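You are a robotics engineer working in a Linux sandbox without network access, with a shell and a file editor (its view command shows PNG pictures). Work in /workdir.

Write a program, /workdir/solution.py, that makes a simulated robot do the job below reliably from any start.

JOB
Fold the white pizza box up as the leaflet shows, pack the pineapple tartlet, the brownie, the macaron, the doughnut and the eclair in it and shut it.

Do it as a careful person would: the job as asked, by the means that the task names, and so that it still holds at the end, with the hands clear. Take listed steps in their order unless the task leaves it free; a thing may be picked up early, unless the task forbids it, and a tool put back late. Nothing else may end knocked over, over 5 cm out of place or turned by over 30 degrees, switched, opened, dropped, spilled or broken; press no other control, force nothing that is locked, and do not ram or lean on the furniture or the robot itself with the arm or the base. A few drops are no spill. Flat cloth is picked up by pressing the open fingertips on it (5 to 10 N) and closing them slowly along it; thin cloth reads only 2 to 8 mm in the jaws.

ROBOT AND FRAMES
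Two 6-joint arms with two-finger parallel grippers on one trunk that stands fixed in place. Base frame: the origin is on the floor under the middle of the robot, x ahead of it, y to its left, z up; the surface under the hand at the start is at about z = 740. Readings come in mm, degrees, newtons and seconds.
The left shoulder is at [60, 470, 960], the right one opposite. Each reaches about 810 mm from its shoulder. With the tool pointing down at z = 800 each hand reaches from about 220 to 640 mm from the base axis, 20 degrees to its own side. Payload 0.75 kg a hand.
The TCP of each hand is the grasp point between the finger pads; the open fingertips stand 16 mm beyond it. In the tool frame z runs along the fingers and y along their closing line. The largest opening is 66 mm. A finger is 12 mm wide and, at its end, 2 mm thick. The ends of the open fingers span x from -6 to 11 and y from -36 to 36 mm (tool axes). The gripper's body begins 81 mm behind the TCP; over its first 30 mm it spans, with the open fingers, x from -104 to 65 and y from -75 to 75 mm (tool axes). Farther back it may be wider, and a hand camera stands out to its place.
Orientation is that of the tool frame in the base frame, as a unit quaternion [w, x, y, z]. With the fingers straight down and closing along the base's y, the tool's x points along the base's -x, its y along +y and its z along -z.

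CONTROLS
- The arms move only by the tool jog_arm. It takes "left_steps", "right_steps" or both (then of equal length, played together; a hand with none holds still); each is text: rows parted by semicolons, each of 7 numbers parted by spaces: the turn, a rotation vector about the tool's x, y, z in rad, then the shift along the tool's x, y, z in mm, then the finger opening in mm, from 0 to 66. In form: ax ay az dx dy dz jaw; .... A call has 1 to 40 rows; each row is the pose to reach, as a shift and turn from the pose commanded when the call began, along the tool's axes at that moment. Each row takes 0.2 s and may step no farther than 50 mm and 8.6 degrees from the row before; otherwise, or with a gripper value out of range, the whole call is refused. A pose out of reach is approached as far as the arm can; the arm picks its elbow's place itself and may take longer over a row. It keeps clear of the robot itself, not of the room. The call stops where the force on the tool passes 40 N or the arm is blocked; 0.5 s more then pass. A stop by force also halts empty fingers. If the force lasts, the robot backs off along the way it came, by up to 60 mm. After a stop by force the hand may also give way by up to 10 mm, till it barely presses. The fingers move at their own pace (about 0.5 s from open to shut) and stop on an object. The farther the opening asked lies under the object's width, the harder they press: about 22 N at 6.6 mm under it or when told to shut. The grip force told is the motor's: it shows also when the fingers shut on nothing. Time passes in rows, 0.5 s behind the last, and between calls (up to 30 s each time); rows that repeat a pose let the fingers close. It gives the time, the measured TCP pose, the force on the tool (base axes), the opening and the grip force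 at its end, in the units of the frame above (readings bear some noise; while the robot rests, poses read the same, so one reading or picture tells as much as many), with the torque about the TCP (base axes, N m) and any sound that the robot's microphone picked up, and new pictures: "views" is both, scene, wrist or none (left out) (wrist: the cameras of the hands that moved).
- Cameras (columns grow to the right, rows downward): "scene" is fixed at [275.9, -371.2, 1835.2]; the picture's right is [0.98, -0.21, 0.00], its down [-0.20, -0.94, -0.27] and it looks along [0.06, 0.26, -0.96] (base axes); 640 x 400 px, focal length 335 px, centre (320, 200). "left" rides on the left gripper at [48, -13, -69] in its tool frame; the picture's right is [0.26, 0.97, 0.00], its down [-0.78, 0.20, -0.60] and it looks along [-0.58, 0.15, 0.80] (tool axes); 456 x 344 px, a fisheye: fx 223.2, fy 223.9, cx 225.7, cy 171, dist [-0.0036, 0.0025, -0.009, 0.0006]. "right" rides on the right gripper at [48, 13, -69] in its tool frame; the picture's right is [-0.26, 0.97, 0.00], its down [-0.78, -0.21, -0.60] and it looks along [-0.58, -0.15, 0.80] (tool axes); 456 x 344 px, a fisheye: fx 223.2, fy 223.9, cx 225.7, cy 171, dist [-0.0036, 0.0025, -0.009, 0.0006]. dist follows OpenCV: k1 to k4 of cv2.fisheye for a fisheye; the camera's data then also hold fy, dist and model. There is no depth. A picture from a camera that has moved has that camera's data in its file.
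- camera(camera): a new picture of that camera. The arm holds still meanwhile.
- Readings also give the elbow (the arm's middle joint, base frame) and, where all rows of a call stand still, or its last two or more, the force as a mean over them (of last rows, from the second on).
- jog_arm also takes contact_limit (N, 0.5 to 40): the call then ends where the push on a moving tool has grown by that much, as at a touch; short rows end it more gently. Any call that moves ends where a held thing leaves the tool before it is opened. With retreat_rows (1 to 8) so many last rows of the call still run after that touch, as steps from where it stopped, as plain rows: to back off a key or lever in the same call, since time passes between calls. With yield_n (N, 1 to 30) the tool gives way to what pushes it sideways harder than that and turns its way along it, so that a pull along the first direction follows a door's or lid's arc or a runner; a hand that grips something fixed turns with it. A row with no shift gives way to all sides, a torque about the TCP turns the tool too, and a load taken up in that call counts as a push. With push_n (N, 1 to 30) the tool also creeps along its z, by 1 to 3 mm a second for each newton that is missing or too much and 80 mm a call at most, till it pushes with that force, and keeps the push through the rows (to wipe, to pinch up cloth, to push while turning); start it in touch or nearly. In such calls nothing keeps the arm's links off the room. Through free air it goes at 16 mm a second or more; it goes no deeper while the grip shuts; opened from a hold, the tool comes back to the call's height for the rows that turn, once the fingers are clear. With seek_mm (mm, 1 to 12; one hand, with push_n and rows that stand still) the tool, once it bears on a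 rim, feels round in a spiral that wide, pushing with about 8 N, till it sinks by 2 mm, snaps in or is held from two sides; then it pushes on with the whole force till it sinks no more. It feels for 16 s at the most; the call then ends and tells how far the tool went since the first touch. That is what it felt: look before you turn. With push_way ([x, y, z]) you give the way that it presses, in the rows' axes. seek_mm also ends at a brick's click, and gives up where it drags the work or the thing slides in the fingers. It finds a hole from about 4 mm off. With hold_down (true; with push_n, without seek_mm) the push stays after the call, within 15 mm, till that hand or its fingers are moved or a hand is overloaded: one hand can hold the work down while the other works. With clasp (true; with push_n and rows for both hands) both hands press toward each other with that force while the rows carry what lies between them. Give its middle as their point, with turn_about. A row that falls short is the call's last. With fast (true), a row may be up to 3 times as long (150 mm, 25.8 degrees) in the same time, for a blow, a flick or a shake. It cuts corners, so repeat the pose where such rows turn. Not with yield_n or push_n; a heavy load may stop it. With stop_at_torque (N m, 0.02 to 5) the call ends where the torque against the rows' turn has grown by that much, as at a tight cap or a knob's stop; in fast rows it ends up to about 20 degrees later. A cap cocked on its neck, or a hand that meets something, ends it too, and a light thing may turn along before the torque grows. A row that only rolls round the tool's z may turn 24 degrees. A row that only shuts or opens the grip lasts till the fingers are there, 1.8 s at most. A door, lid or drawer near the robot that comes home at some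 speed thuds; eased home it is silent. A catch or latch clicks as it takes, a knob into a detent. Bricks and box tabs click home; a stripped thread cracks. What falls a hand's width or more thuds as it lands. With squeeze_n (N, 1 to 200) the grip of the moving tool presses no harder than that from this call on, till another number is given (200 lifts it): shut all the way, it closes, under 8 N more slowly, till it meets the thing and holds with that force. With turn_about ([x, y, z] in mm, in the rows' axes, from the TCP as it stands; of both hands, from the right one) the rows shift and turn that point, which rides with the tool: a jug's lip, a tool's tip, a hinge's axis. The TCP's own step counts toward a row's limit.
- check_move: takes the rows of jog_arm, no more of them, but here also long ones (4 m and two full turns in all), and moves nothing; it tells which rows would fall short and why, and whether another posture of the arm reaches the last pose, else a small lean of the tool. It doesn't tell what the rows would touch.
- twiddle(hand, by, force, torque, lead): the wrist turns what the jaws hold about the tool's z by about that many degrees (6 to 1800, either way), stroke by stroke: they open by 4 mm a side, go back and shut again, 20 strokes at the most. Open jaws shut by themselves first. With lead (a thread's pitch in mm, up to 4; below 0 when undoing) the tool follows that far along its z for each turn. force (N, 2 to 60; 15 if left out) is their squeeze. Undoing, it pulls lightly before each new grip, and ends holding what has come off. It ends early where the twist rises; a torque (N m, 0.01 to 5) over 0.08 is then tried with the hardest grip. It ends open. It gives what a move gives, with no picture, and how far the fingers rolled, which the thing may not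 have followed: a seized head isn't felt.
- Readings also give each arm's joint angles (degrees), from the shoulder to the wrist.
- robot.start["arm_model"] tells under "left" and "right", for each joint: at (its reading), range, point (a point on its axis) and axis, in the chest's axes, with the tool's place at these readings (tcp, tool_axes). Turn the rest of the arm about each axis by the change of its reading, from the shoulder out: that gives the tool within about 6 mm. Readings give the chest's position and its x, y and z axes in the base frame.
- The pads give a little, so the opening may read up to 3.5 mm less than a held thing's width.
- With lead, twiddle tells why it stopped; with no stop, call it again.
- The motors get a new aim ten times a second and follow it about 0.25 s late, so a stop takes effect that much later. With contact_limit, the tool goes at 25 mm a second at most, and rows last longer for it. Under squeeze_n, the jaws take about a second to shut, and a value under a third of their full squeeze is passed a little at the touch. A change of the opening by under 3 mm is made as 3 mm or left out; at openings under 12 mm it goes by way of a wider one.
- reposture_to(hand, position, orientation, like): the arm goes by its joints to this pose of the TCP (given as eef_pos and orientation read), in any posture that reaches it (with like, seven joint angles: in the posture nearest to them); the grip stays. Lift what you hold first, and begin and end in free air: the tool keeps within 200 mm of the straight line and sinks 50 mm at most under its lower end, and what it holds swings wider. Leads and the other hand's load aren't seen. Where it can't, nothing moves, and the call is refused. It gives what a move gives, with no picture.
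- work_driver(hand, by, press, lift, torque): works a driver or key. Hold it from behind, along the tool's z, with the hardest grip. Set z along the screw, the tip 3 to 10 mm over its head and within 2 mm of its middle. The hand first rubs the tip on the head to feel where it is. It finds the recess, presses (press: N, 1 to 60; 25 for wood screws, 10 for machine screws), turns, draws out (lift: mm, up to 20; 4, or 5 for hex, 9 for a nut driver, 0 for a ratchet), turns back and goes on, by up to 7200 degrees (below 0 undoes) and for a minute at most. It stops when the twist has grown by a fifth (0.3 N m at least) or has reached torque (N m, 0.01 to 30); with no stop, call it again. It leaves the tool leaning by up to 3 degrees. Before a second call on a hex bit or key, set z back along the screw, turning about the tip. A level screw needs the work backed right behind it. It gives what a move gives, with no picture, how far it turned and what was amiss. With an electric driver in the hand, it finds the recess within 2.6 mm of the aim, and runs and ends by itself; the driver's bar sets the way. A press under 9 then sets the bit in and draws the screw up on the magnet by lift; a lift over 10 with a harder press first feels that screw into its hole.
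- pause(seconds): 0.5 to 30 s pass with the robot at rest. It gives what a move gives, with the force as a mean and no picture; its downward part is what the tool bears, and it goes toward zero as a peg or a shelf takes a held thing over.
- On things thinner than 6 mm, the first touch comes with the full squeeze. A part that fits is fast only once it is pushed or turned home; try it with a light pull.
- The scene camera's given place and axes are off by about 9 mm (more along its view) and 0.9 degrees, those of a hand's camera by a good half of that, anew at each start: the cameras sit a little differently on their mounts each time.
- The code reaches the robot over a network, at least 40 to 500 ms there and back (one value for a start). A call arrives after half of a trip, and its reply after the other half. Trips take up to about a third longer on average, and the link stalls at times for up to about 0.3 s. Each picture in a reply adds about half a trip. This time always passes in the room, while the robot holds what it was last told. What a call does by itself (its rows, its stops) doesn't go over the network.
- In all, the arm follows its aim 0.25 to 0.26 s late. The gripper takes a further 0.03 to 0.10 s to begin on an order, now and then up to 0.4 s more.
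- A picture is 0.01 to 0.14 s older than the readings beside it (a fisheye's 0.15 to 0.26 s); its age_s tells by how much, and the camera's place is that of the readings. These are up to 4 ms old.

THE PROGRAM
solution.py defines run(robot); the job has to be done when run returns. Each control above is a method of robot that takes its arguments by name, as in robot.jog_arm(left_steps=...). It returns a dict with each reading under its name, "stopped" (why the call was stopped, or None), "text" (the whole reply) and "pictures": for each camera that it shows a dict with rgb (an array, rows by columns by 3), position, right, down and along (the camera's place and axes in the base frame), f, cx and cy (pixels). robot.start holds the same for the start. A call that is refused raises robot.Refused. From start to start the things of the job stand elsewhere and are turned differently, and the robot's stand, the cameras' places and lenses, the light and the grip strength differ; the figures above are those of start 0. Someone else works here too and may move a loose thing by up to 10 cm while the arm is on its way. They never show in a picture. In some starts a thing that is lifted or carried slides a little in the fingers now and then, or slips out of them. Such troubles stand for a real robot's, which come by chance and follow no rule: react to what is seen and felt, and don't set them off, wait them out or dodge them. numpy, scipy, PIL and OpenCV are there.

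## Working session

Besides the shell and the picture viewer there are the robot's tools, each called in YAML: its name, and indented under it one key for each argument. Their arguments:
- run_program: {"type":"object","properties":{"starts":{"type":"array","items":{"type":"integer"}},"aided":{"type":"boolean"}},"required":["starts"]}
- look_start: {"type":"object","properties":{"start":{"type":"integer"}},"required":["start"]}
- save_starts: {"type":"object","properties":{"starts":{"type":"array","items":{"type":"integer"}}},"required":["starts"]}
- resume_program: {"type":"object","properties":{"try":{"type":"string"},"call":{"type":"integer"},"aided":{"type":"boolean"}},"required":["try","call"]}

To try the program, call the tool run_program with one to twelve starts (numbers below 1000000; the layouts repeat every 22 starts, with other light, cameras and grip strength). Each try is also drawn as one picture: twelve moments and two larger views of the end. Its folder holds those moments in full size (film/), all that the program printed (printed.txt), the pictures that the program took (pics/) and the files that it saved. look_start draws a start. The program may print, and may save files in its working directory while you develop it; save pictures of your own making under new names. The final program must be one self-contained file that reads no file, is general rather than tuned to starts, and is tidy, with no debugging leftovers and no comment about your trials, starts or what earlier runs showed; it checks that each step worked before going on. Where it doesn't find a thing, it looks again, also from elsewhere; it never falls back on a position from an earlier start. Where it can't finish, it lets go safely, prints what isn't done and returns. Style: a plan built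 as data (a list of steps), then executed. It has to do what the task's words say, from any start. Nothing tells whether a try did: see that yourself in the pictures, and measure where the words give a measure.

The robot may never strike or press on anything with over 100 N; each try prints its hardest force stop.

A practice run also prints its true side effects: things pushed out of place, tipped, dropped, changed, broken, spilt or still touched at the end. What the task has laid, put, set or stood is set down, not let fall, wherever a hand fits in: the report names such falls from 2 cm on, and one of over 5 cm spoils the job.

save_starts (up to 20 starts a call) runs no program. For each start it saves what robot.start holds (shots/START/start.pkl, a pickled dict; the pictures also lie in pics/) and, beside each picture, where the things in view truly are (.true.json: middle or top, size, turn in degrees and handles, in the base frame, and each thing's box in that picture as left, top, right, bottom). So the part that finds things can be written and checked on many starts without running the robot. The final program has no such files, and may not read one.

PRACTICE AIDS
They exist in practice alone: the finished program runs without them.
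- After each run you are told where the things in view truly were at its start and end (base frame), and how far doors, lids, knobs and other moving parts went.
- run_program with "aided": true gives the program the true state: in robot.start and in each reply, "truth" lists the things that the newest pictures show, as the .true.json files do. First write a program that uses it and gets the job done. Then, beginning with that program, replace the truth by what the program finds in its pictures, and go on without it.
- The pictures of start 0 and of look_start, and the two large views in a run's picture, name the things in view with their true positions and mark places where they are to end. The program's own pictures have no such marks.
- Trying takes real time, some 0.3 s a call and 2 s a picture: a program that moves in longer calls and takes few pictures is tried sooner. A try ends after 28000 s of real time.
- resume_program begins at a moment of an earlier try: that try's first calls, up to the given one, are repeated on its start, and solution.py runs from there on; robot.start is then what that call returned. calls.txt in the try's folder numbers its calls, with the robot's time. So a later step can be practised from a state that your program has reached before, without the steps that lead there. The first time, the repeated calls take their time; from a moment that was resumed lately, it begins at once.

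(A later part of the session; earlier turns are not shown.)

```bash
cd /workdir; cat core/a_geometry.py core/b_box.py core/e_motion.py
```

```text
"""Folds the pizza box, packs the five pastries in it and shuts it. The job is the list PLAN at the end.

Lengths are in mm, angles in degrees, forces in N. The box's own frame has its origin on the table under the middle
of the base, with u across the box and v toward its front wall. Panels on the side of +u end in F (far from the
robot), those on the side of -u in N (near). A hinge's angle is 0 while the blank lies flat.
"""
import re
from collections import Counter, namedtuple
import cv2
import numpy as np
from scipy import ndimage
from scipy.spatial import ConvexHull
from scipy.spatial.transform import Rotation
'## Geometry'
HANDS=('left','right')
UP=np.array([0,0,1.])
class Trouble(Exception):
    """A step cannot go on as planned."""
class Stopped(Trouble):
    """A move ended early."""
def sin(angle): return np.sin(np.radians(angle))
def cos(angle): return np.cos(np.radians(angle))
def bearing(v): return np.degrees(np.arctan2(v[1],v[0]))
def wrapped(angle,period=360): return (angle+period/2)%period-period/2
def length(v): return np.linalg.norm(v,axis=-1)
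def unit(v): return np.asarray(v,float)/(length(v)[...,None]+1e-12)
def rx(a): return np.array([[1,0,0],[0,cos(a),-sin(a)],[0,sin(a),cos(a)]])
def ry(a): return np.array([[cos(a),0,sin(a)],[0,1,0],[-sin(a),0,cos(a)]])
def rz(a): return np.array([[cos(a),-sin(a),0],[sin(a),cos(a),0],[0,0,1]])
def rotvec(R): return Rotation.from_matrix(R).as_rotvec()
def rotmat(radians): return Rotation.from_rotvec(radians).as_matrix()
def turn_between(A,B): return np.degrees(length(rotvec(A.T@B)))
def aimed(heading,tilt,roll=0.):
    """Tool axes: fingers tilted from straight down toward the heading. At roll 0 the camera is on the underside."""
    return rz(heading)@ry(-tilt)@np.diag([-1.,1,-1])@rz(roll)
'## The arms as mechanisms'
FLANGE=np.array([[0,0,1.],[0,1,0],[-1,0,0]])
UPPER_ARM,FOREARM,WRIST_TO_TCP,ELBOW_CRANK=305.94,300.,199.8,11.31
JOINT_RANGES=np.array([[-173,173],[-102,68],[27,176],[-173,173],[12,124],[-173,173.]])
JOINT_STIFFNESS=np.array([2.7,4.6,4.6,1.8,6.,1.])
SHOULDER={'left':np.array([60,470.,960]),'right':np.array([60,-470.,960])}
JOINT_SIGNS={'left':np.array([-1,1,1,-1,1,-1.]),'right':np.ones(6)}
def linkage(side,q):
    """The TCP, the tool's axes, and a point and the direction of each joint's axis."""
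    q=np.asarray(q)*JOINT_SIGNS[side]; shoulder,waist=SHOULDER[side],rz(q[0])
    elbow=shoulder+waist@ry(q[1]+ELBOW_CRANK)@[0,0,UPPER_ARM]
    forearm=waist@ry(q[1]+q[2]-90); wrist=elbow+forearm@[FOREARM,0,0]
    rolled=forearm@rx(q[3]); bent=rolled@ry(q[4]); R=bent@rx(q[5])@FLANGE
    axes=np.array([UP,waist[:,1],waist[:,1],forearm[:,0],rolled[:,1],bent[:,0]])*JOINT_SIGNS[side][:,None]
    return wrist+R[:,2]*WRIST_TO_TCP,R,np.array([shoulder,shoulder,elbow,wrist,wrist,wrist]),axes
def forward(side,q): return linkage(side,q)[:2]
def jacobian(side,q):
    tcp,_,points,axes=linkage(side,q)
    return np.vstack([np.cross(axes,tcp-points).T,axes.T])
def inverse(side,tcp,R):
    """The joint angles for a pose of the tool, elbow up, or None if it is out of reach."""
    d=tcp-R[:,2]*WRIST_TO_TCP-SHOULDER[side]; level=length(d[:2])
    c=(UPPER_ARM**2+d@d-FOREARM**2)/(2*UPPER_ARM*length(d))
    if abs(c)>=1: return None
    lean=np.degrees(np.arctan2(level,d[2])-np.arccos(c))
    dip=bearing([level-UPPER_ARM*sin(lean),UPPER_ARM*cos(lean)-d[2]])
    M=(rz(bearing(d))@ry(dip)).T@R@FLANGE.T
    wrist=[bearing([-M[2,0],M[1,0]]),np.degrees(np.arccos(np.clip(M[0,0],-1,1))),bearing([M[0,2],M[0,1]])]
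    return np.array([bearing(d),lean-ELBOW_CRANK,dip+90-lean+ELBOW_CRANK,*wrist])*JOINT_SIGNS[side]
def joint_readings(side,reply):
    """The six joint angles, refined by the finer reading of the TCP."""
    q=np.delete(reply[side+'_joint angles'],2)
    miss=np.array(reply[side+'_eef_pos'])-forward(side,q)[0]
    return q+np.degrees(np.linalg.lstsq(jacobian(side,q)[:3],miss,rcond=None)[0])
def joint_play(side,q):
    """How far each joint sags from its command, and how far friction makes it trail."""
    _,R,points,axes=linkage(side,q); shoulder,elbow,wrist=points[1:4]
    masses=[(.8,shoulder+(elbow-shoulder)*.68),(.79,elbow+(wrist-elbow)*.37),(.42,wrist-(wrist-elbow)*.17),(.865,wrist+R[:,2]*101.6)]
    load=sum(axes[1]@np.cross((centre-shoulder)/1000,-9.81*mass*UP) for mass,centre in masses)
    return np.array([0,.13+.16*load,.17,0,.08,0]),np.array([.13,.67+.06*load,.37,.14,.22,.17])
'## The box'
TABLE,CARD=740.,2.8
HALF_WIDTH,HALF_DEPTH,RIM=101.6,106.6,53.8
INNER_CREASE,INNER_END,LID_END,LID_HALF_WIDTH=164.4,213.1,-361.3,97.
Panel=namedtuple('Panel','parent pivot axis outline cut')
def blank():
    """The panels of the flat blank. An outline starts with the crease; cut numbers its free edges."""
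    panels={}
    def add(name,parent,out,outline,cut):
        outline=np.c_[outline,np.zeros(len(outline))]
        panels[name]=Panel(parent,(outline[0]+outline[1])/2,np.cross([*out,0.],UP),outline,cut)
    def strip(name,parent,first,last,cut=()):
        outline=[(-first[0],first[1]),first,last,(-last[0],last[1])]
        add(name,parent,(0,np.sign(last[1])),outline,cut)
    strip('base',None,(HALF_WIDTH,-HALF_DEPTH),(HALF_WIDTH,HALF_DEPTH))
    strip('front','base',(HALF_WIDTH,HALF_DEPTH),(HALF_WIDTH,157.6),(1,3))
    strip('top','front',(98.5,157.6),(98.5,INNER_CREASE))
    strip('inner','top',(98.5,INNER_CREASE),(96.4,INNER_END),(1,2,3))
    strip('back','base',(HALF_WIDTH,-HALF_DEPTH),(HALF_WIDTH,-157.7),(1,3))
    strip('lid','back',(LID_HALF_WIDTH,-157.7),(LID_HALF_WIDTH,LID_END))
    strip('lip','lid',(93,LID_END),(81,-405),(1,2,3))
    wall=np.array([(HALF_WIDTH,-103.3),(HALF_WIDTH,103.3),(152.8,103.3),(152.8,-103.3)])
    front_ear=np.array([(103.5,103.3),(150.9,103.3),(150.9,143),(141.6,162.9),(103.5,162.9)])
    back_ear=np.array([(103.5,-103.3),(151.2,-103.3),(151.2,-141.5),(142,-161.2),(103.5,-161.2)])
    wing=np.array([(97,-355.5),(97,-162),(113,-171),(129,-188.5),(140.8,-212),(140.8,-338.5)])
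    for end,sign in (('N',-1),('F',1)):
        add('side'+end,'base',(sign,0),wall*[sign,1],(2,))
        add('frontEar'+end,'side'+end,(0,1),front_ear*[sign,1],(1,2,3,4))
        add('backEar'+end,'side'+end,(0,-1),back_ear*[sign,1],(1,2,3,4))
        add('wing'+end,'lid',(sign,0),wing*[sign,1],(1,2,3,4,5))
    return panels
PANELS=blank()
NAMES=list(PANELS)
HINGES=NAMES[1:]
def borders(outline):
    """The edges of a convex outline as start, end and outward direction."""
    ends=np.roll(outline,-1,0); out=unit(np.cross(ends-outline,UP))
    return outline,ends,out*np.sign(((outline-outline.mean(0))*out).sum(1))[:,None]
BORDERS={name:borders(panel.outline) for name,panel in PANELS.items()}
def outside(name,points):
    """How far points, in the blank's coordinates, lie outside a panel's outline."""
    starts,_,out=BORDERS[name]
    return (points@out.T-(starts*out).sum(1)).max(-1)
def frames(pose,angles):
    """Rotation and shift of each panel, from the flat blank's coordinates to the base frame."""
    placed={'base':(rz(pose[2]),np.array([pose[0],pose[1],TABLE+CARD/2]))}
    for name in HINGES:
        panel=PANELS[name]; R,shift=placed[panel.parent]; fold=rotmat(panel.axis*np.radians(angles[name]))
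        placed[name]=(R@fold,shift+R@(panel.pivot-fold@panel.pivot))
    return placed
def outlines(pose,angles): return [PANELS[name].outline@R.T+shift for name,(R,shift) in frames(pose,angles).items()]
def sprung(angle):
    """Where a crease comes to rest after it was bent this far."""
    return max(0.,.6*angle-8.5)
'## Solid shapes'
def block(xs,ys,zs): return np.array([(x,y,z) for x in xs for y in ys for z in zs],float)
class Solid:
    """A convex body: its faces, and points along its edges."""
    def __init__(s,corners,step=6.):
        hull=ConvexHull(corners); s.faces=np.unique(hull.equations.round(5),axis=0)
        on_face=np.abs(corners@s.faces[:,:3].T+s.faces[:,3])<.02
        edges=[corners[[i,j]] for i in hull.vertices for j in hull.vertices if i<j and (on_face[i]&on_face[j]).sum()>1]
        s.points=np.vstack([np.linspace(a,b,2+int(length(a-b)/step)) for a,b in edges])
        s.middle=corners.mean(0); s.size=length(corners-s.middle).max()
Placed=namedtuple('Placed','solid R shift')
def gap(these,those,most):
    """The least distance between two lists of placed solids, up to most."""
    for a in these:
        for b in those:
            apart=length(a.R@a.solid.middle+a.shift-b.R@b.solid.middle-b.shift)
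            if apart<a.solid.size+b.solid.size+most:
                for one,other in ((a,b),(b,a)):
                    points=(one.solid.points@one.R.T+one.shift-other.shift)@other.R
                    most=min(most,(points@other.solid.faces[:,:3].T+other.solid.faces[:,3]).max(1).min())
    return most
FINGER=np.vstack([block((-1.8,7.8),(0,2.4),(15.6,)),block((-22,20),(5.5,27),(-42,)),block((-22,20),(8,38),(-81,))])
FINGERS={1:Solid(FINGER,3.),-1:Solid(FINGER*[1,-1,1],3.)}
PALM=[Solid(block((-28,28),(-75,75),(-112,-81))),Solid(block((-34,34),(-34,34),(-225,-112)),12.),Solid(block((-112,-30),(-23,23),(-140,-96))),Solid(block((28,65),(-28,28),(-100,-60)))]
def finger_solids(way,which=(1,-1)): return [Placed(FINGERS[k],way.R,way.tcp+way.R[:,1]*k*way.jaw/2) for k in which]
def palm_solids(way): return [Placed(solid,way.R,way.tcp) for solid in PALM]
SLABS={name:Solid(np.vstack([panel.outline+UP*CARD/2,panel.outline-UP*CARD/2]),4.) for name,panel in PANELS.items()}
def box_solids(pose,angles): return [Placed(SLABS[name],*frame) for name,frame in frames(pose,angles).items()]
'## Moving the arms'
ROW_TIME,MOST_ROWS,WIDEST=.2,40,66.
class Way:
    """A waypoint: at is the place of one fingertip (finger 1 or -1) or of the point between both (0).

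    The hand exerts force there. With pinch the jaws are told to shut, and jaw is the width they should meet. rest
    counts rows of standing still. A free waypoint is reached by the joints, any other along a straight line.
    """
    def __init__(s,at,R,jaw=0.,finger=0,force=(0,0,0),pinch=False,speed=120.,rest=0,free=False):
        s.at,s.R,s.force=np.array(at,float),R,np.array(force,float)
        s.jaw,s.finger,s.pinch=jaw,finger,pinch
        s.speed,s.rest,s.free=speed,rest,free
    def but(s,**changes): return Way(**{**vars(s),'rest':0,'free':False,**changes})
    def plus(s,shift,**changes): return s.but(at=s.at+shift,**changes)
    def up(s,mm,**changes): return s.plus(UP*mm,**changes)
    def back(s,mm,**changes): return s.plus(-s.R[:,2]*mm,**changes)
    @property
    def tip(s):
        """From the TCP to the fingertip."""
        return s.R@[3.,s.finger*(s.jaw/2+.5),15.6]
    @property
    def tcp(s): return s.at-s.tip
def blend(a,b,part):
    at,jaw,finger,force=(p+(q-p)*part for p,q in zip((a.at,a.jaw,a.finger,a.force),(b.at,b.jaw,b.finger,b.force)))
    return Way(at,a.R@rotmat(rotvec(a.R.T@b.R)*part),jaw,finger,force,b.pinch)
Row=namedtuple('Row','way goal aim')
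class Arm:
    """One arm. A row's goal is the joint readings wanted; its aim lies so far beyond that the force results."""
    def __init__(s,rig,side):
        s.rig,s.side,s.world=rig,side,rig.world; s.read(rig.reply)
        s.command,s.trend,s.slack,s.holding=s.q,np.zeros(6),False,None
        s.row=Row(s.way_at(s.q,s.width,0),s.q,s.q)
    def read(s,reply): s.q,s.width=joint_readings(s.side,reply),reply[s.side+'_width']
    def way_at(s,q,jaw,finger,**more):
        way=Way(*s.world.tool(s.side,q),jaw,finger,**more)
        return way.plus(way.tip)
    @property
    def way(s):
        """The waypoint at which the hand was last told to be."""
        last=s.row.way
        return s.way_at(s.row.goal,last.jaw,last.finger,force=last.force,pinch=last.pinch)
    @property
    def here(s):
        """Where the hand is."""
        return s.way_at(s.q,s.width,s.row.way.finger)
    def halt(s):
        s.row=Row(s.row.way.but(jaw=s.width,force=(0,0,0)),s.q,s.q); s.slack,s.holding=False,None
    def joints(s,way):
        """The joint readings for a waypoint, or None if it is out of reach."""
        q=s.world.readings(s.side,way.tcp,way.R)
        return q if q is not None and ((q>JOINT_RANGES[:,0])&(q<JOINT_RANGES[:,1])).all() else None
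    def eased(s,way):
        """The waypoint, leaned about its fingertip as little as the arm's reach demands."""
        axis=np.cross(unit((way.at-SHOULDER[s.side])*[1,1,0]),UP)
        for lean in np.radians(np.arange(0,55,.5)):
            leaned=way.but(R=rotmat(axis*lean)@way.R,rest=way.rest,free=way.free); q=s.world.readings(s.side,leaned.tcp,leaned.R)
            if q is not None and q[2]>JOINT_RANGES[2,0]+2 and q[1]<JOINT_RANGES[1,1]-1: return leaned
        return way
    def leg(s,start,end,count):
        """So many rows from the row start to the waypoint end."""
        rows,last=[],s.joints(end)
        for part in np.arange(1,count+1)/count:
            way=blend(start.way,end,part)
            q=None if last is None else start.goal+(last-start.goal)*part if end.free else s.joints(way)
            if q is None: raise Trouble(f'the {s.side} hand cannot reach {end.at.round()}')
            wrench=np.r_[way.force,np.cross(way.tip,way.force)]/1000
            rows.append(Row(way,q,q+jacobian(s.side,q).T@wrench/JOINT_STIFFNESS))
        return rows
    def rows_needed(s,start,end):
        a=start.way
        count=max(length(end.at-a.at)/end.speed/ROW_TIME,length(end.force-a.force)/2,abs(end.jaw-a.jaw)/25,1)
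        while True:
            count=int(np.ceil(count)); poses=[forward(s.side,row.goal) for row in [start]+s.leg(start,end,count)]
            stride=max(max(length(p-q)/26,turn_between(A,B)/6.6) for (p,A),(q,B) in zip(poses,poses[1:]))
            if stride<=1: return count
            count*=stride
    def text(s,rows):
        """The rows as jog_arm takes them, with the joints' sag and friction made up for."""
        origin,axes=tcp,R=forward(s.side,s.command); lines=[]
        for row in rows:
            step=row.aim-s.row.aim; s.trend,s.row=np.where(np.abs(step)>.02,np.sign(step),s.trend),row
            sag,trail=joint_play(s.side,row.goal); wanted=row.aim-sag+trail*s.trend; far,turned=forward(s.side,wanted)
            s.command=s.command+(wanted-s.command)/max(length(far-tcp)/48,turn_between(R,turned)/8.3,1)
            tcp,R=forward(s.side,s.command); jaw=0 if row.way.pinch else np.clip(row.way.jaw,0,WIDEST)
            lines.append(' '.join(f'{x:.5f}' for x in (*rotvec(axes.T@R),*(tcp-origin)@axes,jaw)))
        return '; '.join(lines)
    def sync(s):
        """Makes the commanded pose a known one."""
        tcp,R=forward(s.side,s.q); s.command=s.q; x,y,z,w=Rotation.from_matrix(R).as_quat().tolist()
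        s.halt(); s.rig.take(s.rig.robot.reposture_to(hand=s.side,position=tcp.tolist(),orientation=[w,x,y,z]))
    def go(s,*ways,**options): return s.rig.move({s.side:ways},**options)
    def clearance(s,way,solids,most):
        return gap(finger_solids(way)+palm_solids(way),solids,most)
    def route(s,goal):
        """Waypoints up, across and down to the goal, clear of the box on the way across."""
        start,goal=s.way.but(force=(0,0,0),pinch=False),s.eased(goal); box=box_solids(s.world.pose,s.world.angles)
        for height in TABLE+np.array([72,100,130,165,200,240,280]):
            first,last=(s.eased(w.up(max(0,height-min(w.tcp[2]+w.but(finger=k).tip[2] for k in (-1,1))))) for w in (start,goal))
            last=last.but(force=(0,0,0),speed=160.,free=True); rows=s.leg(Row(first,s.joints(first) if s.joints(first) is not None else s.q,None),last,9)
            if all(s.clearance(s.way_at(row.goal,row.way.jaw,0),box,12)>=12 for row in rows): break
        return [first,last,goal.but(rest=goal.rest)]
FOLDING_PLACE,PACKING_PLACE=np.array([412.,-88,0]),np.array([415.,12,0])
LOOKOUTS={'left':((-20,215,135),aimed(-90,5)),'right':((0,-280,135),aimed(90,5))}
Hold=namedtuple('Hold','side at R force')
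class Rig:
    """The robot with what it knows. place is where the box is being worked on."""
    def __init__(s,robot):
        s.robot,s.reply,s.world=robot,robot.start,World(robot.start); s.place=FOLDING_PLACE
        s.clicks,s.stands=0,{}
        s.arms={side:Arm(s,side) for side in HANDS}; s.left,s.right=s.arms.values()
    def take(s,reply):
        s.reply=reply; s.clicks+=sum(line.count('click') for line in reply['text'].splitlines() if 'heard' in line)
        for arm in s.arms.values(): arm.read(reply)
    @property
    def axes(s): return rz(s.world.pose[2])
    def at(s,u,v,z,pose=None):
        """A point of the box's frame in the base frame."""
        x,y,turn=s.world.pose if pose is None else pose
        return rz(turn)@[u,v,z]+[x,y,TABLE]
    def local(s,point): return (point-s.at(0,0,0))@s.axes
    def way(s,at,R,*more,**named):
        """A waypoint given in the box's frame."""
        return Way(s.at(*at),s.axes@R,*more,**named)
    def rows(s,paths):
        """The rows of the hands for their waypoints, which they reach together."""
        rows={side:[s.arms[side].row._replace(way=s.arms[side].way)] for side in paths}
        for ways in zip(*paths.values()):
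            ends={side:s.arms[side].eased(way) for side,way in zip(paths,ways)}
            count=max(s.arms[side].rows_needed(rows[side][-1],end) for side,end in ends.items())
            for side,end in ends.items():
                rows[side]+=s.arms[side].leg(rows[side][-1],end,count); rows[side]+=rows[side][-1:]*max(way.rest for way in ways)
        return {side:them[1:] for side,them in rows.items()}
    def move(s,paths,slips=6,**options):
        """Moves the hands along their waypoints, going on so many times when card slips off a finger."""
        rows=s.rows(paths); total,done=max(map(len,rows.values())),0
        while done<total:
            for side,arm in s.arms.items():
                if arm.slack: rows.setdefault(side,[arm.row]*total)
                arm.slack=False
            steps={side+'_steps':s.arms[side].text(them[done:done+MOST_ROWS]) for side,them in rows.items()}
            s.take(s.robot.jog_arm(views='none',**steps,**options)); stopped=s.reply['stopped']
            if not stopped and 'out of reach' not in s.reply['text']:
                done+=MOST_ROWS
                continue
            for side,arm in s.arms.items():
                if stopped or side in rows: arm.command,arm.slack=arm.q-joint_play(side,arm.q)[0],True
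            if not (slips and stopped and 'left the tool' in stopped):
                for side in paths: s.arms[side].halt()
                raise Stopped(stopped or 'a row fell short')
            slips-=1; done+=int(re.search(r'row (\d+)',stopped)[1])-1
    def shot(s,camera):
        picture=Picture(s.robot.camera(camera=camera)['pictures'][camera])
        return Shot(camera,picture,s.arms[camera].q if camera in HANDS else None)
    def look(s,*cameras,otherwise=()):
        """Looks how the box stands, and makes sure that it has not been moved."""
        before=s.world.pose.copy(); s.world.loosen(2,.6)
        if not s.world.find([s.shot(camera) for camera in cameras],otherwise): raise Trouble('the box is not to be seen')
        if length(s.world.pose[:2]-before[:2])>20 or abs(s.world.pose[2]-before[2])>8: raise Trouble('the box has moved')
    def release(s,arm):
        """Ends a hold, or any other force of the hand."""
        arm.holding=None
        if arm.way.force.any(): arm.go(arm.way.but(force=(0,0,0)))
    def park(s,*arms):
        """Takes the hands to their lookouts, high enough to be clear of the box."""
        for arm in arms:
            at,R=LOOKOUTS[arm.side]; way=Way(s.at(*at,s.place),R,WIDEST); box=box_solids(s.world.pose,s.world.angles)
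            while arm.clearance(way,box,20)<20: way=way.up(20)
            s.release(arm)
            if length(arm.way.at-way.at)>5: arm.go(*arm.route(way))
    def hold(s,hold):
        """Presses the box down with one hand, the other being out of the way."""
        arm=s.arms[hold.side]
        if arm.holding is not hold:
            s.park(s.left if arm is s.right else s.right); s.release(arm)
            arm.go(*arm.route(s.way(hold.at,hold.R,WIDEST).up(70))); s.look(*HANDS); spot=s.way(hold.at,hold.R)
            arm.go(spot.up(70),spot.up(8),spot.but(speed=40),spot.but(force=-UP*hold.force)); arm.holding=hold
    def survey(s):
        """Finds the box anew from both lookouts and the scene camera."""
        s.park(s.left,s.right); s.world.loosen(6,2)
        return s.world.find([s.shot(camera) for camera in (*HANDS,'scene')])
    def let_go(s):
        """Backs both hands out of wherever they are."""
        for arm in s.arms.values():
            s.release(arm); way=arm.here.but(jaw=min(WIDEST,arm.width+14*arm.way.pinch))
            arm.go(way.but(rest=2),way.back(55),squeeze_n=200)
```

```bash
cd /workdir; cat core/c_vision.py core/d_world.py
```

```text
'## Pictures'
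class Picture:
    """A picture with its camera. The columns of R are the picture's right, its down and the view's direction."""
    def __init__(s,data):
        s.rgb=data['rgb']; s.eye=np.array(data['position'],float)
        s.R=Rotation.from_matrix(np.array([data['right'],data['down'],data['along']]).T).as_matrix()
        s.focal=np.array([data['f'],data.get('fy',data['f'])]); s.centre=np.array([data['cx'],data['cy']])
        s.fisheye=data.get('model')=='fisheye'; s.dist=np.array(data.get('dist',[0,0,0,0]),float)
        rgb=s.rgb.astype(np.float32)
        s.light=cv2.GaussianBlur(np.log(.75*rgb[...,0]+.25*rgb[...,2]+8),(0,0),.7)
        s.green=np.log(cv2.GaussianBlur(rgb,(0,0),1.)+4)@np.float32([-.65,1,-.35])
        value=cv2.GaussianBlur(rgb.max(2),(0,0),1.)
        dark=cv2.morphologyEx(np.uint8(value<.36*np.percentile(value,90)),cv2.MORPH_OPEN,np.ones((5,5),np.uint8))
        dark[:2]=dark[-2:]=dark[:,:2]=dark[:,-2:]=1
        s.clear=cv2.distanceTransform(1-dark,cv2.DIST_L2,3)
    def placed(s,eye,R):
        other=Picture.__new__(Picture); other.__dict__.update(s.__dict__,eye=eye,R=R)
        return other
    def moved(s,change): return s.placed(s.eye+change[:3],rotmat(np.radians(change[3:]))@s.R)
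    def stretch(s,angle):
        a=np.minimum(angle,1.3)**2
        return 1+a*(s.dist[0]+a*(s.dist[1]+a*(s.dist[2]+a*s.dist[3])))
    def project(s,points):
        X=(np.asarray(points,float)-s.eye)@s.R
        if not s.fisheye: return X[...,:2]/np.maximum(X[...,2:],1e-3)*s.focal+s.centre
        angle=np.arctan2(length(X[...,:2]),X[...,2])[...,None]
        return unit(X[...,:2])*angle*s.stretch(angle)*s.focal+s.centre
    def rays(s,pixels):
        m=(np.asarray(pixels,float)-s.centre)/s.focal; radius=length(m)[...,None]
        angle=radius/s.stretch(radius/s.stretch(radius)) if s.fisheye else np.arctan(radius)
        return np.concatenate([unit(m)*np.sin(angle),np.cos(angle)],-1)@s.R.T
    def ground(s,pixels,z):
        """Where the pixels' rays come down to the height z."""
        rays=s.rays(pixels)
        return s.eye+rays*np.clip((z-s.eye[2])/np.minimum(rays[...,2:],-1e-3),0,3000)
def sample(image,pixels):
    flat=np.float32(pixels).reshape(len(pixels),-1,2)
    return cv2.remap(image,flat[...,0],flat[...,1],cv2.INTER_LINEAR).reshape(pixels.shape[:-1]+image.shape[2:])
'## Finding the box by its silhouette on the greenish table'
CELL=5.
WORK_AREA,WORK_MIDDLE=np.array([[210.,-700],[690,330]]),(420.,-100)
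def card_map(picture,points):
    """For points on the table: 1 where the picture shows card, -1 where it shows table, 0 where it cannot tell."""
    pixels=picture.project(points); green=sample(picture.green,pixels)
    seen=(sample(picture.clear,pixels)>2)&(points[...,:2]>WORK_AREA[0]).all(-1)&(points[...,:2]<WORK_AREA[1]).all(-1)
    if seen.sum()<500: return np.zeros(seen.shape,np.float32)
    levels=np.clip((green-np.median(green[seen]))*1600+128,0,255)
    parting,_=cv2.threshold(np.uint8(levels[seen]),0,255,cv2.THRESH_OTSU)
    return np.float32(np.clip((parting-levels)/20,-1,1)*seen)
def stencil(picture,pose,angles,corner,size):
    """What card_map should give for a box that stands so, stressed along the silhouette's edge."""
    shape=np.zeros(size,np.uint8)
    for outline in outlines(pose,angles):
        spread=(picture.eye[2]-TABLE)/np.maximum(picture.eye[2]-outline[:,2:],40)
        shadow=picture.eye[:2]+(outline[:,:2]-picture.eye[:2])*spread
        cv2.fillConvexPoly(shape,np.int32((shadow-corner)/CELL*16),1,shift=4)
    disc=cv2.getStructuringElement(cv2.MORPH_ELLIPSE,(9,9))
    return np.float32(2.*shape-cv2.dilate(shape,disc)-.85*cv2.erode(shape,disc))
def search(pictures,pose,angles,span,swing):
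    """The pose, within span and swing of the given one, at which the box's silhouette fits the pictures best."""
    cells=int(span/CELL); size=np.array([190,140]); corner=pose[:2]-[350,560]
    rows,columns=np.mgrid[-cells:size[0]+cells,-cells:size[1]+cells]
    points=np.stack([corner[0]+CELL*columns,corner[1]+CELL*rows,np.full(rows.shape,TABLE)],-1)
    maps=[card_map(picture,points) for picture in pictures]; found=[]
    for turn in np.arange(-swing,swing+1,2.5):
        stencils=[stencil(picture,pose+[0,0,turn],angles,corner,size) for picture in pictures]
        votes=sum(cv2.matchTemplate(m,t,cv2.TM_CCORR) for m,t in zip(maps,stencils))
        _,best,_,(column,row)=cv2.minMaxLoc(votes)
        found.append((best,(column-cells)*CELL,(row-cells)*CELL,turn))
    return pose+max(found)[1:]
'## Fitting the box to the edges in pictures'
CUT,CREASE,SLOT,SLIT=range(4)
Marks=namedtuple('Marks','panel at half out kind')
def blank_marks():
    """Short pieces of the blank's cut edges, creases, slots and slits."""
    marks=[]
    def line(name,a,b,out,kind,step=14.):
        a,b=np.array(a,float),np.array(b,float); count=max(1,round(length(b-a)/step))
        for k in range(count): marks.append((NAMES.index(name),a+(b-a)*(k+.5)/count,(b-a)/count/2,out,kind))
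    for name,panel in PANELS.items():
        for i,(a,b,out) in enumerate(zip(*BORDERS[name])):
            if i in panel.cut: line(name,a,b,out,CUT)
            elif i==0 and name not in ('base','top','inner'): line(name,a,b,out,CREASE,20.)
    marks[:]=[m for m in marks if not (NAMES[m[0]] in ('inner','front') and 35<abs(m[1][0])<78)]
    for k in (-1,1):
        line('inner',(k*42,216.1,0),(k*71,216.1,0),(0,1.,0),CUT)
        line('base',(k*39,100,0),(k*74,100,0),(0,1.,0),SLOT,12.)
        line('front',(k*102.5,110,0),(k*102.5,155,0),(1.,0,0),SLIT)
        line('back',(k*102.5,-110,0),(k*102.5,-155,0),(1.,0,0),SLIT)
    return Marks(*map(np.array,zip(*marks)))
MARKS=blank_marks()
def carries(hinge,name): return name is not None and (name==hinge or carries(hinge,PANELS[name].parent))
CARRIED=np.array([[carries(hinge,name) for hinge in HINGES] for name in NAMES])
def hidden(placed,eye,points,own,grow=1.5,slack=4.):
    """Which of the points lie behind a panel other than their own, seen from eye."""
    behind=np.zeros(len(points),bool)
    for k,(name,(R,shift)) in enumerate(placed.items()):
        start,ends=R.T@(eye-shift),(points-shift)@R; part=start[2]/(start[2]-ends[:,2]+1e-9)
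        through=(part>0)&((1-part)*length(ends-start)>slack)&(np.abs(ends[:,2])>CARD/2+.3)&(own!=k)
        behind|=through&(outside(name,start+(ends-start)*part[:,None])<grow)
    return behind
def visible_marks(picture,placed,angles):
    """The marks that the picture should show, with their places and directions in it."""
    R,shift=(np.array(part)[MARKS.panel] for part in zip(*placed.values()))
    eye=np.einsum('nji,nj->ni',R,picture.eye-shift)-MARKS.at
    face,rim=np.sign(eye[:,2]),np.sign((eye*MARKS.out).sum(1))
    fold=np.array([abs(angles.get(name,0.)) for name in NAMES])[MARKS.panel]; bent=(MARKS.kind==CREASE)&(fold>25)
    at=MARKS.at+UP*(CARD/2*np.where(MARKS.kind==CUT,-face*rim,face))[:,None]
    at-=MARKS.out*(bent*face*CARD/2*np.tan(np.radians(np.minimum(fold,90)/2)))[:,None]
    def placing(points): return np.einsum('nij,nj->ni',R,points)+shift
    points=placing(at); pixels=picture.project(points)
    half=(picture.project(placing(at+MARKS.half))-picture.project(placing(at-MARKS.half)))/2
    normal=unit(half[:,::-1]*[1,-1]); scale=((picture.project(placing(at+MARKS.out))-pixels)*normal).sum(1)
    normal*=np.sign(scale)[:,None]
    shown=((points-picture.eye)@picture.R[:,2]>15)&(length(half)>1.2)&(sample(picture.clear,pixels)>3.5)
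    shown&=np.abs(eye[:,2])>.12*length(eye)
    shown&=(MARKS.kind!=SLIT)|((fold<5)&(np.where(MARKS.at[:,0]>0,angles['sideF'],angles['sideN'])<30))
    shown[shown]=~hidden(placed,picture.eye,points[shown],MARKS.panel[shown])
    on_card=hidden(placed,picture.eye,picture.ground(pixels+normal*5,TABLE-5),MARKS.panel,0,0)
    shown&=(MARKS.kind!=CUT)|~on_card|(points[:,2]>TABLE+7)
    marks=dict(panel=MARKS.panel,kind=MARKS.kind,point=points,pixel=pixels,half=half,normal=normal,scale=np.abs(scale),line=(MARKS.kind!=CUT)&~bent,on_table=(MARKS.kind==CUT)&~on_card)
    return {key:value[shown] for key,value in marks.items()}
def find_edges(picture,marks,reach):
    """Adds to the marks the offsets and scores of the five best edges within reach (pixels) across each."""
    pad=7; across=np.arange(-reach-pad,reach+pad+1.)[:,None,None]; along=np.linspace(-.85,.85,7)[:,None]
    grid=marks['pixel'][:,None,None]+marks['normal'][:,None,None]*across+marks['half'][:,None,None]*along
    light,green=sample(picture.light,grid).mean(2),sample(picture.green,grid).mean(2)
    free=ndimage.minimum_filter1d(sample(picture.clear,grid).min(2),3,axis=1)>=3.5
    step=3*np.abs(ndimage.gaussian_filter1d(light,1.,axis=1,order=1))
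    to_table=np.clip(ndimage.gaussian_filter1d(green,2.,axis=1,order=1)/.006,0,1)
    outline=to_table*np.minimum(step,.3)+np.clip(9*ndimage.gaussian_filter1d(green,1.2,axis=1,order=1),0,.2)
    widths=np.clip(marks['scale']*1.6,1,3).round(); ridge=np.zeros_like(light)
    for width in (1,2,3): ridge[widths==width]=3*width**2*ndimage.gaussian_filter1d(light[widths==width],width,axis=1,order=2)
    score=np.where(marks['on_table'][:,None],np.maximum(outline,np.minimum(.3*step,.06)),step)
    score=np.where(marks['line'][:,None],ridge*np.where(marks['kind']==CREASE,3.,.7)[:,None],score)
    before,middle,after=(score[:,pad+k:score.shape[1]-pad+k] for k in (-1,0,1))
    peaks=middle*((middle>=before)&(middle>after)&(middle>.035)&free[:,pad:-pad])
    best=np.argsort(-peaks,axis=1)[:,:5]
    before,middle,after,peaks=(np.take_along_axis(a,best,1) for a in (before,middle,after,peaks))
    marks['offset']=best-reach+np.clip(.5*(before-after)/(before-2*middle+after-1e-9),-.5,.5)
    marks['score']=np.minimum(peaks,.25)/.25
    marks['trust']=np.where(marks['kind']==CREASE,.5,1.)*free[:,pad+reach]
def slopes(picture,placed,marks):
    """How far the marks move across themselves in the picture with each number of the camera, and of the box."""
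    points=marks['point']
    G=np.array([((picture.project(points+.05*e)-marks['pixel'])*marks['normal']).sum(1)/.05 for e in np.eye(3)]).T
    def about(pivot): return np.radians(np.cross(points-pivot,G))
    hinges=[about(placed[n][0]@PANELS[n].pivot+placed[n][1])@placed[n][0]@PANELS[n].axis for n in HINGES]
    box=np.c_[G[:,:2],about(placed['base'][1])[:,2],np.array(hinges).T*CARRIED[marks['panel']]]
    return np.c_[-G,-about(picture.eye)],box
def gather(pictures,y,reach):
    """The marks of all pictures for y: six numbers that move each camera, the box's pose and its hinges' angles."""
    first=6*len(pictures); angles=dict(zip(HINGES,y[first+3:])); placed=frames(y[first:first+3],angles); found=[]
    for k,picture in enumerate(pictures):
        picture=picture.moved(y[6*k:6*k+6]); marks=visible_marks(picture,placed,angles)
        if len(marks['kind']):
            find_edges(picture,marks,reach); marks['J']=np.zeros((len(marks['kind']),len(y)))
            marks['J'][:,6*k:6*k+6],marks['J'][:,first:]=slopes(picture,placed,marks)
            found.append(marks)
    return {key:np.concatenate([marks[key] for marks in found]) for key in found[0]} if found else None
def guesses(marks,covariance,keep,beam=100,noise=1.8):
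    """Pairs marks with edges one after the other, following the likeliest pairings. Gives a few unlike changes."""
    variances,axes=np.linalg.eigh(covariance); root=axes*np.sqrt(np.maximum(variances,0))
    _,sizes,modes=np.linalg.svd(marks['J']@root,full_matrices=False); root=root@modes[sizes>.3][:14].T
    J=marks['J']@root; means,doubts,gains=np.zeros((1,J.shape[1])),np.eye(J.shape[1])[None],np.zeros(1)
    for i in np.random.default_rng(0).permutation(len(J))[:140]:
        pull=doubts@J[i]; spread=(pull@J[i]+noise**2)[:,None]; miss=marks['offset'][i]-(means@J[i])[:,None]
        gain=np.log(14*marks['score'][i]*marks['trust'][i]+1e-9)-.5*miss**2/spread-.5*np.log(spread/noise**2)
        gain=np.c_[gain,np.zeros(len(gain))]
        gain[(spread<(1.6*noise)**2)&(gain<gain.max(1,keepdims=True))]=-1e9
        total=(gains[:,None]+gain).ravel(); best=np.argsort(-total)[:beam]; best=best[total[best]>total[best[0]]-25]
        old,edge=np.divmod(best,gain.shape[1]); K=pull[old]/spread[old]*(edge<miss.shape[1])[:,None]
        means=means[old]+K*miss[old,np.minimum(edge,miss.shape[1]-1)][:,None]
        doubts,gains=doubts[old]-K[:,:,None]*pull[old][:,None,:],total[best]
    unlike=[]
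    for mean in means:
        if len(unlike)<keep and all(np.percentile(np.abs(J@(mean-other)),90)>4 for other in unlike): unlike.append(mean)
    return [root@mean for mean in unlike]
Fit=namedtuple('Fit','merit share y covariance marks')
def refine(pictures,expected,information,y):
    """Robust least squares from y. The fit's share is the part of the marks that found their edge."""
    for reach in (8,5,3):
        marks=gather(pictures,y,reach)
        if not marks: return None
        J,change=marks['J'],np.zeros(len(y))
        for sigma in np.geomspace(reach*.5,max(reach*.2,.8),5):
            likeness=marks['score']*np.exp(-.5*((marks['offset']-(J@change)[:,None])/sigma)**2)
            parts=likeness/(likeness.sum(1,keepdims=True)+.12); found=parts.sum(1)
            weight=marks['trust']/max(sigma,1.2)**2; H=J.T@(J*(weight*found)[:,None])+information
            change=np.linalg.solve(H,J.T@(weight*(parts*marks['offset']).sum(1))-information@(y-expected))
        y=y+change
    marks['found']=found
    merit=2*(found-.3)@marks['trust']-.5*(y-expected)@information@(y-expected)
    return Fit(merit,found@marks['trust']/(marks['trust'].sum()+1),y,np.linalg.inv(H),marks)
def adjust(pictures,expected,covariance):
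    """Fits the cameras' places, the box's pose and its hinges to the pictures, starting from what is expected."""
    spread=np.sqrt(np.diag(covariance)); starts,narrowing,fits=[expected],np.ones(len(expected)),[]
    for i in range(-len(HINGES),0):
        if spread[i]>12:
            narrowing[i]=9/spread[i]
            starts+=[expected+np.eye(len(expected))[i]*d*k for d in np.arange(16,2.5*spread[i],16) for k in (-1,1)]
    near,information=covariance*np.outer(narrowing,narrowing),np.linalg.inv(covariance)
    for y in starts:
        marks=gather(pictures,y,3)
        if marks:
            reach=3*np.percentile(np.sqrt(((marks['J']@near)*marks['J']).sum(1)),85)
            marks=gather(pictures,y,int(np.clip(reach,6,60)))
            fits+=[refine(pictures,expected,information,y+d) for d in guesses(marks,near,3 if len(starts)==1 else 2)]
    return max(filter(None,fits),key=lambda fit:fit.merit,default=None)
def finger_marks(width):
    """Points on the fingers' outline as the hand's camera sees it, with their tangents and a point inside."""
    lines=[((7.89,2.43,15.56),(.206,.423,-1),np.linspace(4,38,8)),((-1.75,.17,15.37),(-.357,.098,-1),np.linspace(4,45,8)),((7.89,.17,15.56),(-9.64,0,-.2),np.linspace(.25,.75,3))]
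    one=np.array([[np.add(a,np.multiply(t,b))+[0,width/2,0],b,[2,width/2+3,0]] for a,b,ts in lines for t in ts])
    return np.concatenate([one,one*[1,-1,1]]).transpose(1,0,2)
'## What is known'
Shot=namedtuple('Shot','camera picture q')
class World:
    """The errors of the arms and cameras, and the state of the box, as one mean x with its covariance P.

    An arm has six joint offsets, a shift of its foot, and a shift and a turn of its camera on the hand.
    """
    PARTS={'left':np.arange(15),'right':np.arange(15,30),'scene':np.arange(30,36)}
    BOX=np.arange(36,39+len(HINGES))
    def __init__(s,start):
        arm=[1,.7,.7,2.5,2.5,2.5]+[4,4,3]+[5,5,5,.5,.5,.5]
        s.P=np.diag(np.array(arm+arm+[7,7,10,.7,.7,.7]+[20,20,5]+[.3]*len(HINGES))**2.); s.x=np.zeros(len(s.P))
        s.mounts={}
        for side in HANDS:
            picture=Picture(start['pictures'][side]); tcp,R=forward(side,joint_readings(side,start))
            s.mounts[side]=(R.T@(picture.eye-tcp),R.T@picture.R)
    @property
    def pose(s): return s.x[s.BOX[:3]]
    @property
    def angles(s): return dict(zip(HINGES,s.x[s.BOX[3:]]))
    def reset(s,i,value,spread):
        s.x[i]=value; s.P[i,:]=s.P[:,i]=0; s.P[i,i]=spread**2
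    def expect(s,spread,**angles):
        for name,angle in angles.items(): s.reset(s.BOX[3+HINGES.index(name)],angle,spread)
    def expect_pose(s,pose,mm,degrees):
        for i,value,spread in zip(s.BOX,pose,(mm,mm,degrees)): s.reset(i,value,spread)
    def loosen(s,mm,degrees):
        s.P[s.BOX[:3],s.BOX[:3]]+=np.square([mm,mm,degrees])
    def tool(s,side,q,x=None):
        """Where the tool truly is at these readings."""
        errors=(s.x if x is None else x)[s.PARTS[side]]; tcp,R=forward(side,q+errors[:6])
        return tcp+errors[6:9],R
    def readings(s,side,tcp,R):
        """The joint readings at which the tool is truly there, or None."""
        errors=s.x[s.PARTS[side]]; q=inverse(side,tcp-errors[6:9],R)
        return None if q is None else q-errors[:6]
    def view(s,shot,x=None):
        """The shot's picture with the camera where it truly was."""
        errors=(s.x if x is None else x)[s.PARTS[shot.camera]]
        if shot.camera=='scene': return shot.picture.moved(errors)
        tcp,R=s.tool(shot.camera,shot.q,x); on_hand=shot.picture.placed(*s.mounts[shot.camera]).moved(errors[9:])
        return on_hand.placed(tcp+R@on_hand.eye,R@on_hand.R)
    def learn(s,A,before,change,after):
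        """Takes in that A x has moved by change, and that its covariance went from before to after."""
        K=s.P@A.T@np.linalg.inv(before); P=s.P-K@(before-after)@K.T
        s.x,s.P=s.x+K@change,(P+P.T)/2
    def see_fingers(s,shot,width):
        """Finds where the camera sits on the hand from the outline of the fingers."""
        picture=shot.picture.placed(*s.mounts[shot.camera]); grey=np.float32(picture.rgb).mean(2)
        index=s.PARTS[shot.camera][9:]; before=s.P[np.ix_(index,index)]; information=np.linalg.inv(before)
        points,tangents,inside=finger_marks(width); mount=s.x[index]
        for reach in (22,10,4,2):
            project=picture.moved(mount).project; pixels=project(points)
            normal=unit((project(points+.1*tangents)-pixels)[:,::-1]*[1,-1])
            normal*=np.sign(((pixels-project(inside))*normal).sum(1))[:,None]
            across=np.arange(-reach-4,reach+4.01,.25); profile=sample(grey,pixels[:,None]+normal[:,None]*across[:,None])
            rise=ndimage.gaussian_filter1d(profile,3,axis=1,order=1)[:,16:-16]
            rise*=profile[:,4:-28]<.45*np.percentile(grey,90)
            offset,change=across[16:-16][rise.argmax(1)],np.zeros(6)
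            J=np.array([((picture.moved(mount+.02*e).project(points)-pixels)*normal).sum(1)/.02 for e in np.eye(6)]).T
            for sigma in np.geomspace(reach,max(reach/5,.5),5):
                found=(rise.max(1)>2)/(1+((offset-J@change)/sigma)**2)**2; weight=found/max(sigma,1.)**2
                H=J.T@(J*weight[:,None])+information
                change=np.linalg.solve(H,J.T@(weight*offset)-information@(mount-s.x[index]))
            mount=mount+change
        if found.mean()>.5: s.learn(np.eye(len(s.x))[index],before,mount-s.x[index],np.linalg.inv(H))
    def fit(s,shots):
        """The best fit of the box to the shots, and the arguments with which learn takes it in."""
        pictures=[s.view(shot) for shot in shots]; first=6*len(shots)
        A=np.zeros((first+len(s.BOX),len(s.x))); A[first:,s.BOX]=np.eye(len(s.BOX))
        for k,(shot,picture) in enumerate(zip(shots,pictures)):
            for i in s.PARTS[shot.camera]:
                other=s.view(shot,s.x+.05*np.eye(len(s.x))[i])
                A[6*k:6*k+6,i]=np.r_[other.eye-picture.eye,np.degrees(rotvec(other.R@picture.R.T))]/.05
        before=A@s.P@A.T+np.diag(np.square(([.6]*3+[.15]*3)*len(shots)+[.01]*len(s.BOX)))
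        expected=np.r_[np.zeros(first),s.x[s.BOX]]; fit=adjust(pictures,expected,before)
        return fit,fit and (A,before,fit.y-expected,fit.covariance)
    def see(s,shots,otherwise=()):
        """Brings the knowledge in line with the shots. otherwise: other angles at which hinges may have ended up."""
        start,tried=(s.x,s.P),[]
        for angles in ({},*otherwise):
            s.x,s.P=start[0].copy(),start[1].copy(); s.expect(9.,**angles); fit,lesson=s.fit(shots)
            if fit and fit.share>.5: tried.append((fit.merit-4*bool(angles),s.x,s.P,lesson,fit))
        if not tried:
            s.x,s.P=start
            return None
        _,s.x,s.P,lesson,fit=max(tried,key=lambda t:t[0]); s.learn(*lesson)
        return fit
    def search(s,shots,span,swing,otherwise=()):
        """Like see, for a box that may be anywhere within span and swing."""
        start,pictures=(s.x.copy(),s.P.copy()),[s.view(shot) for shot in shots]
        rough=search(pictures,s.pose,s.angles,span,swing)
        s.expect_pose(search(pictures,rough,s.angles,25,5),12,4); fit=s.see(shots,otherwise)
        if not fit: s.x,s.P=start
        return fit
    def find(s,shots,otherwise=()):
        """Sees the box where it is expected or, if that fits poorly, wherever else it fits much better."""
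        start=s.x.copy(),s.P.copy(); fit=s.see(shots,otherwise)
        if fit and fit.share>.7: return fit
        near=s.x,s.P; s.x,s.P=start; elsewhere=s.search(shots,120,35,otherwise)
        if elsewhere and elsewhere.merit>(fit.merit if fit else 10)+15: return elsewhere
        s.x,s.P=near
        return fit
```

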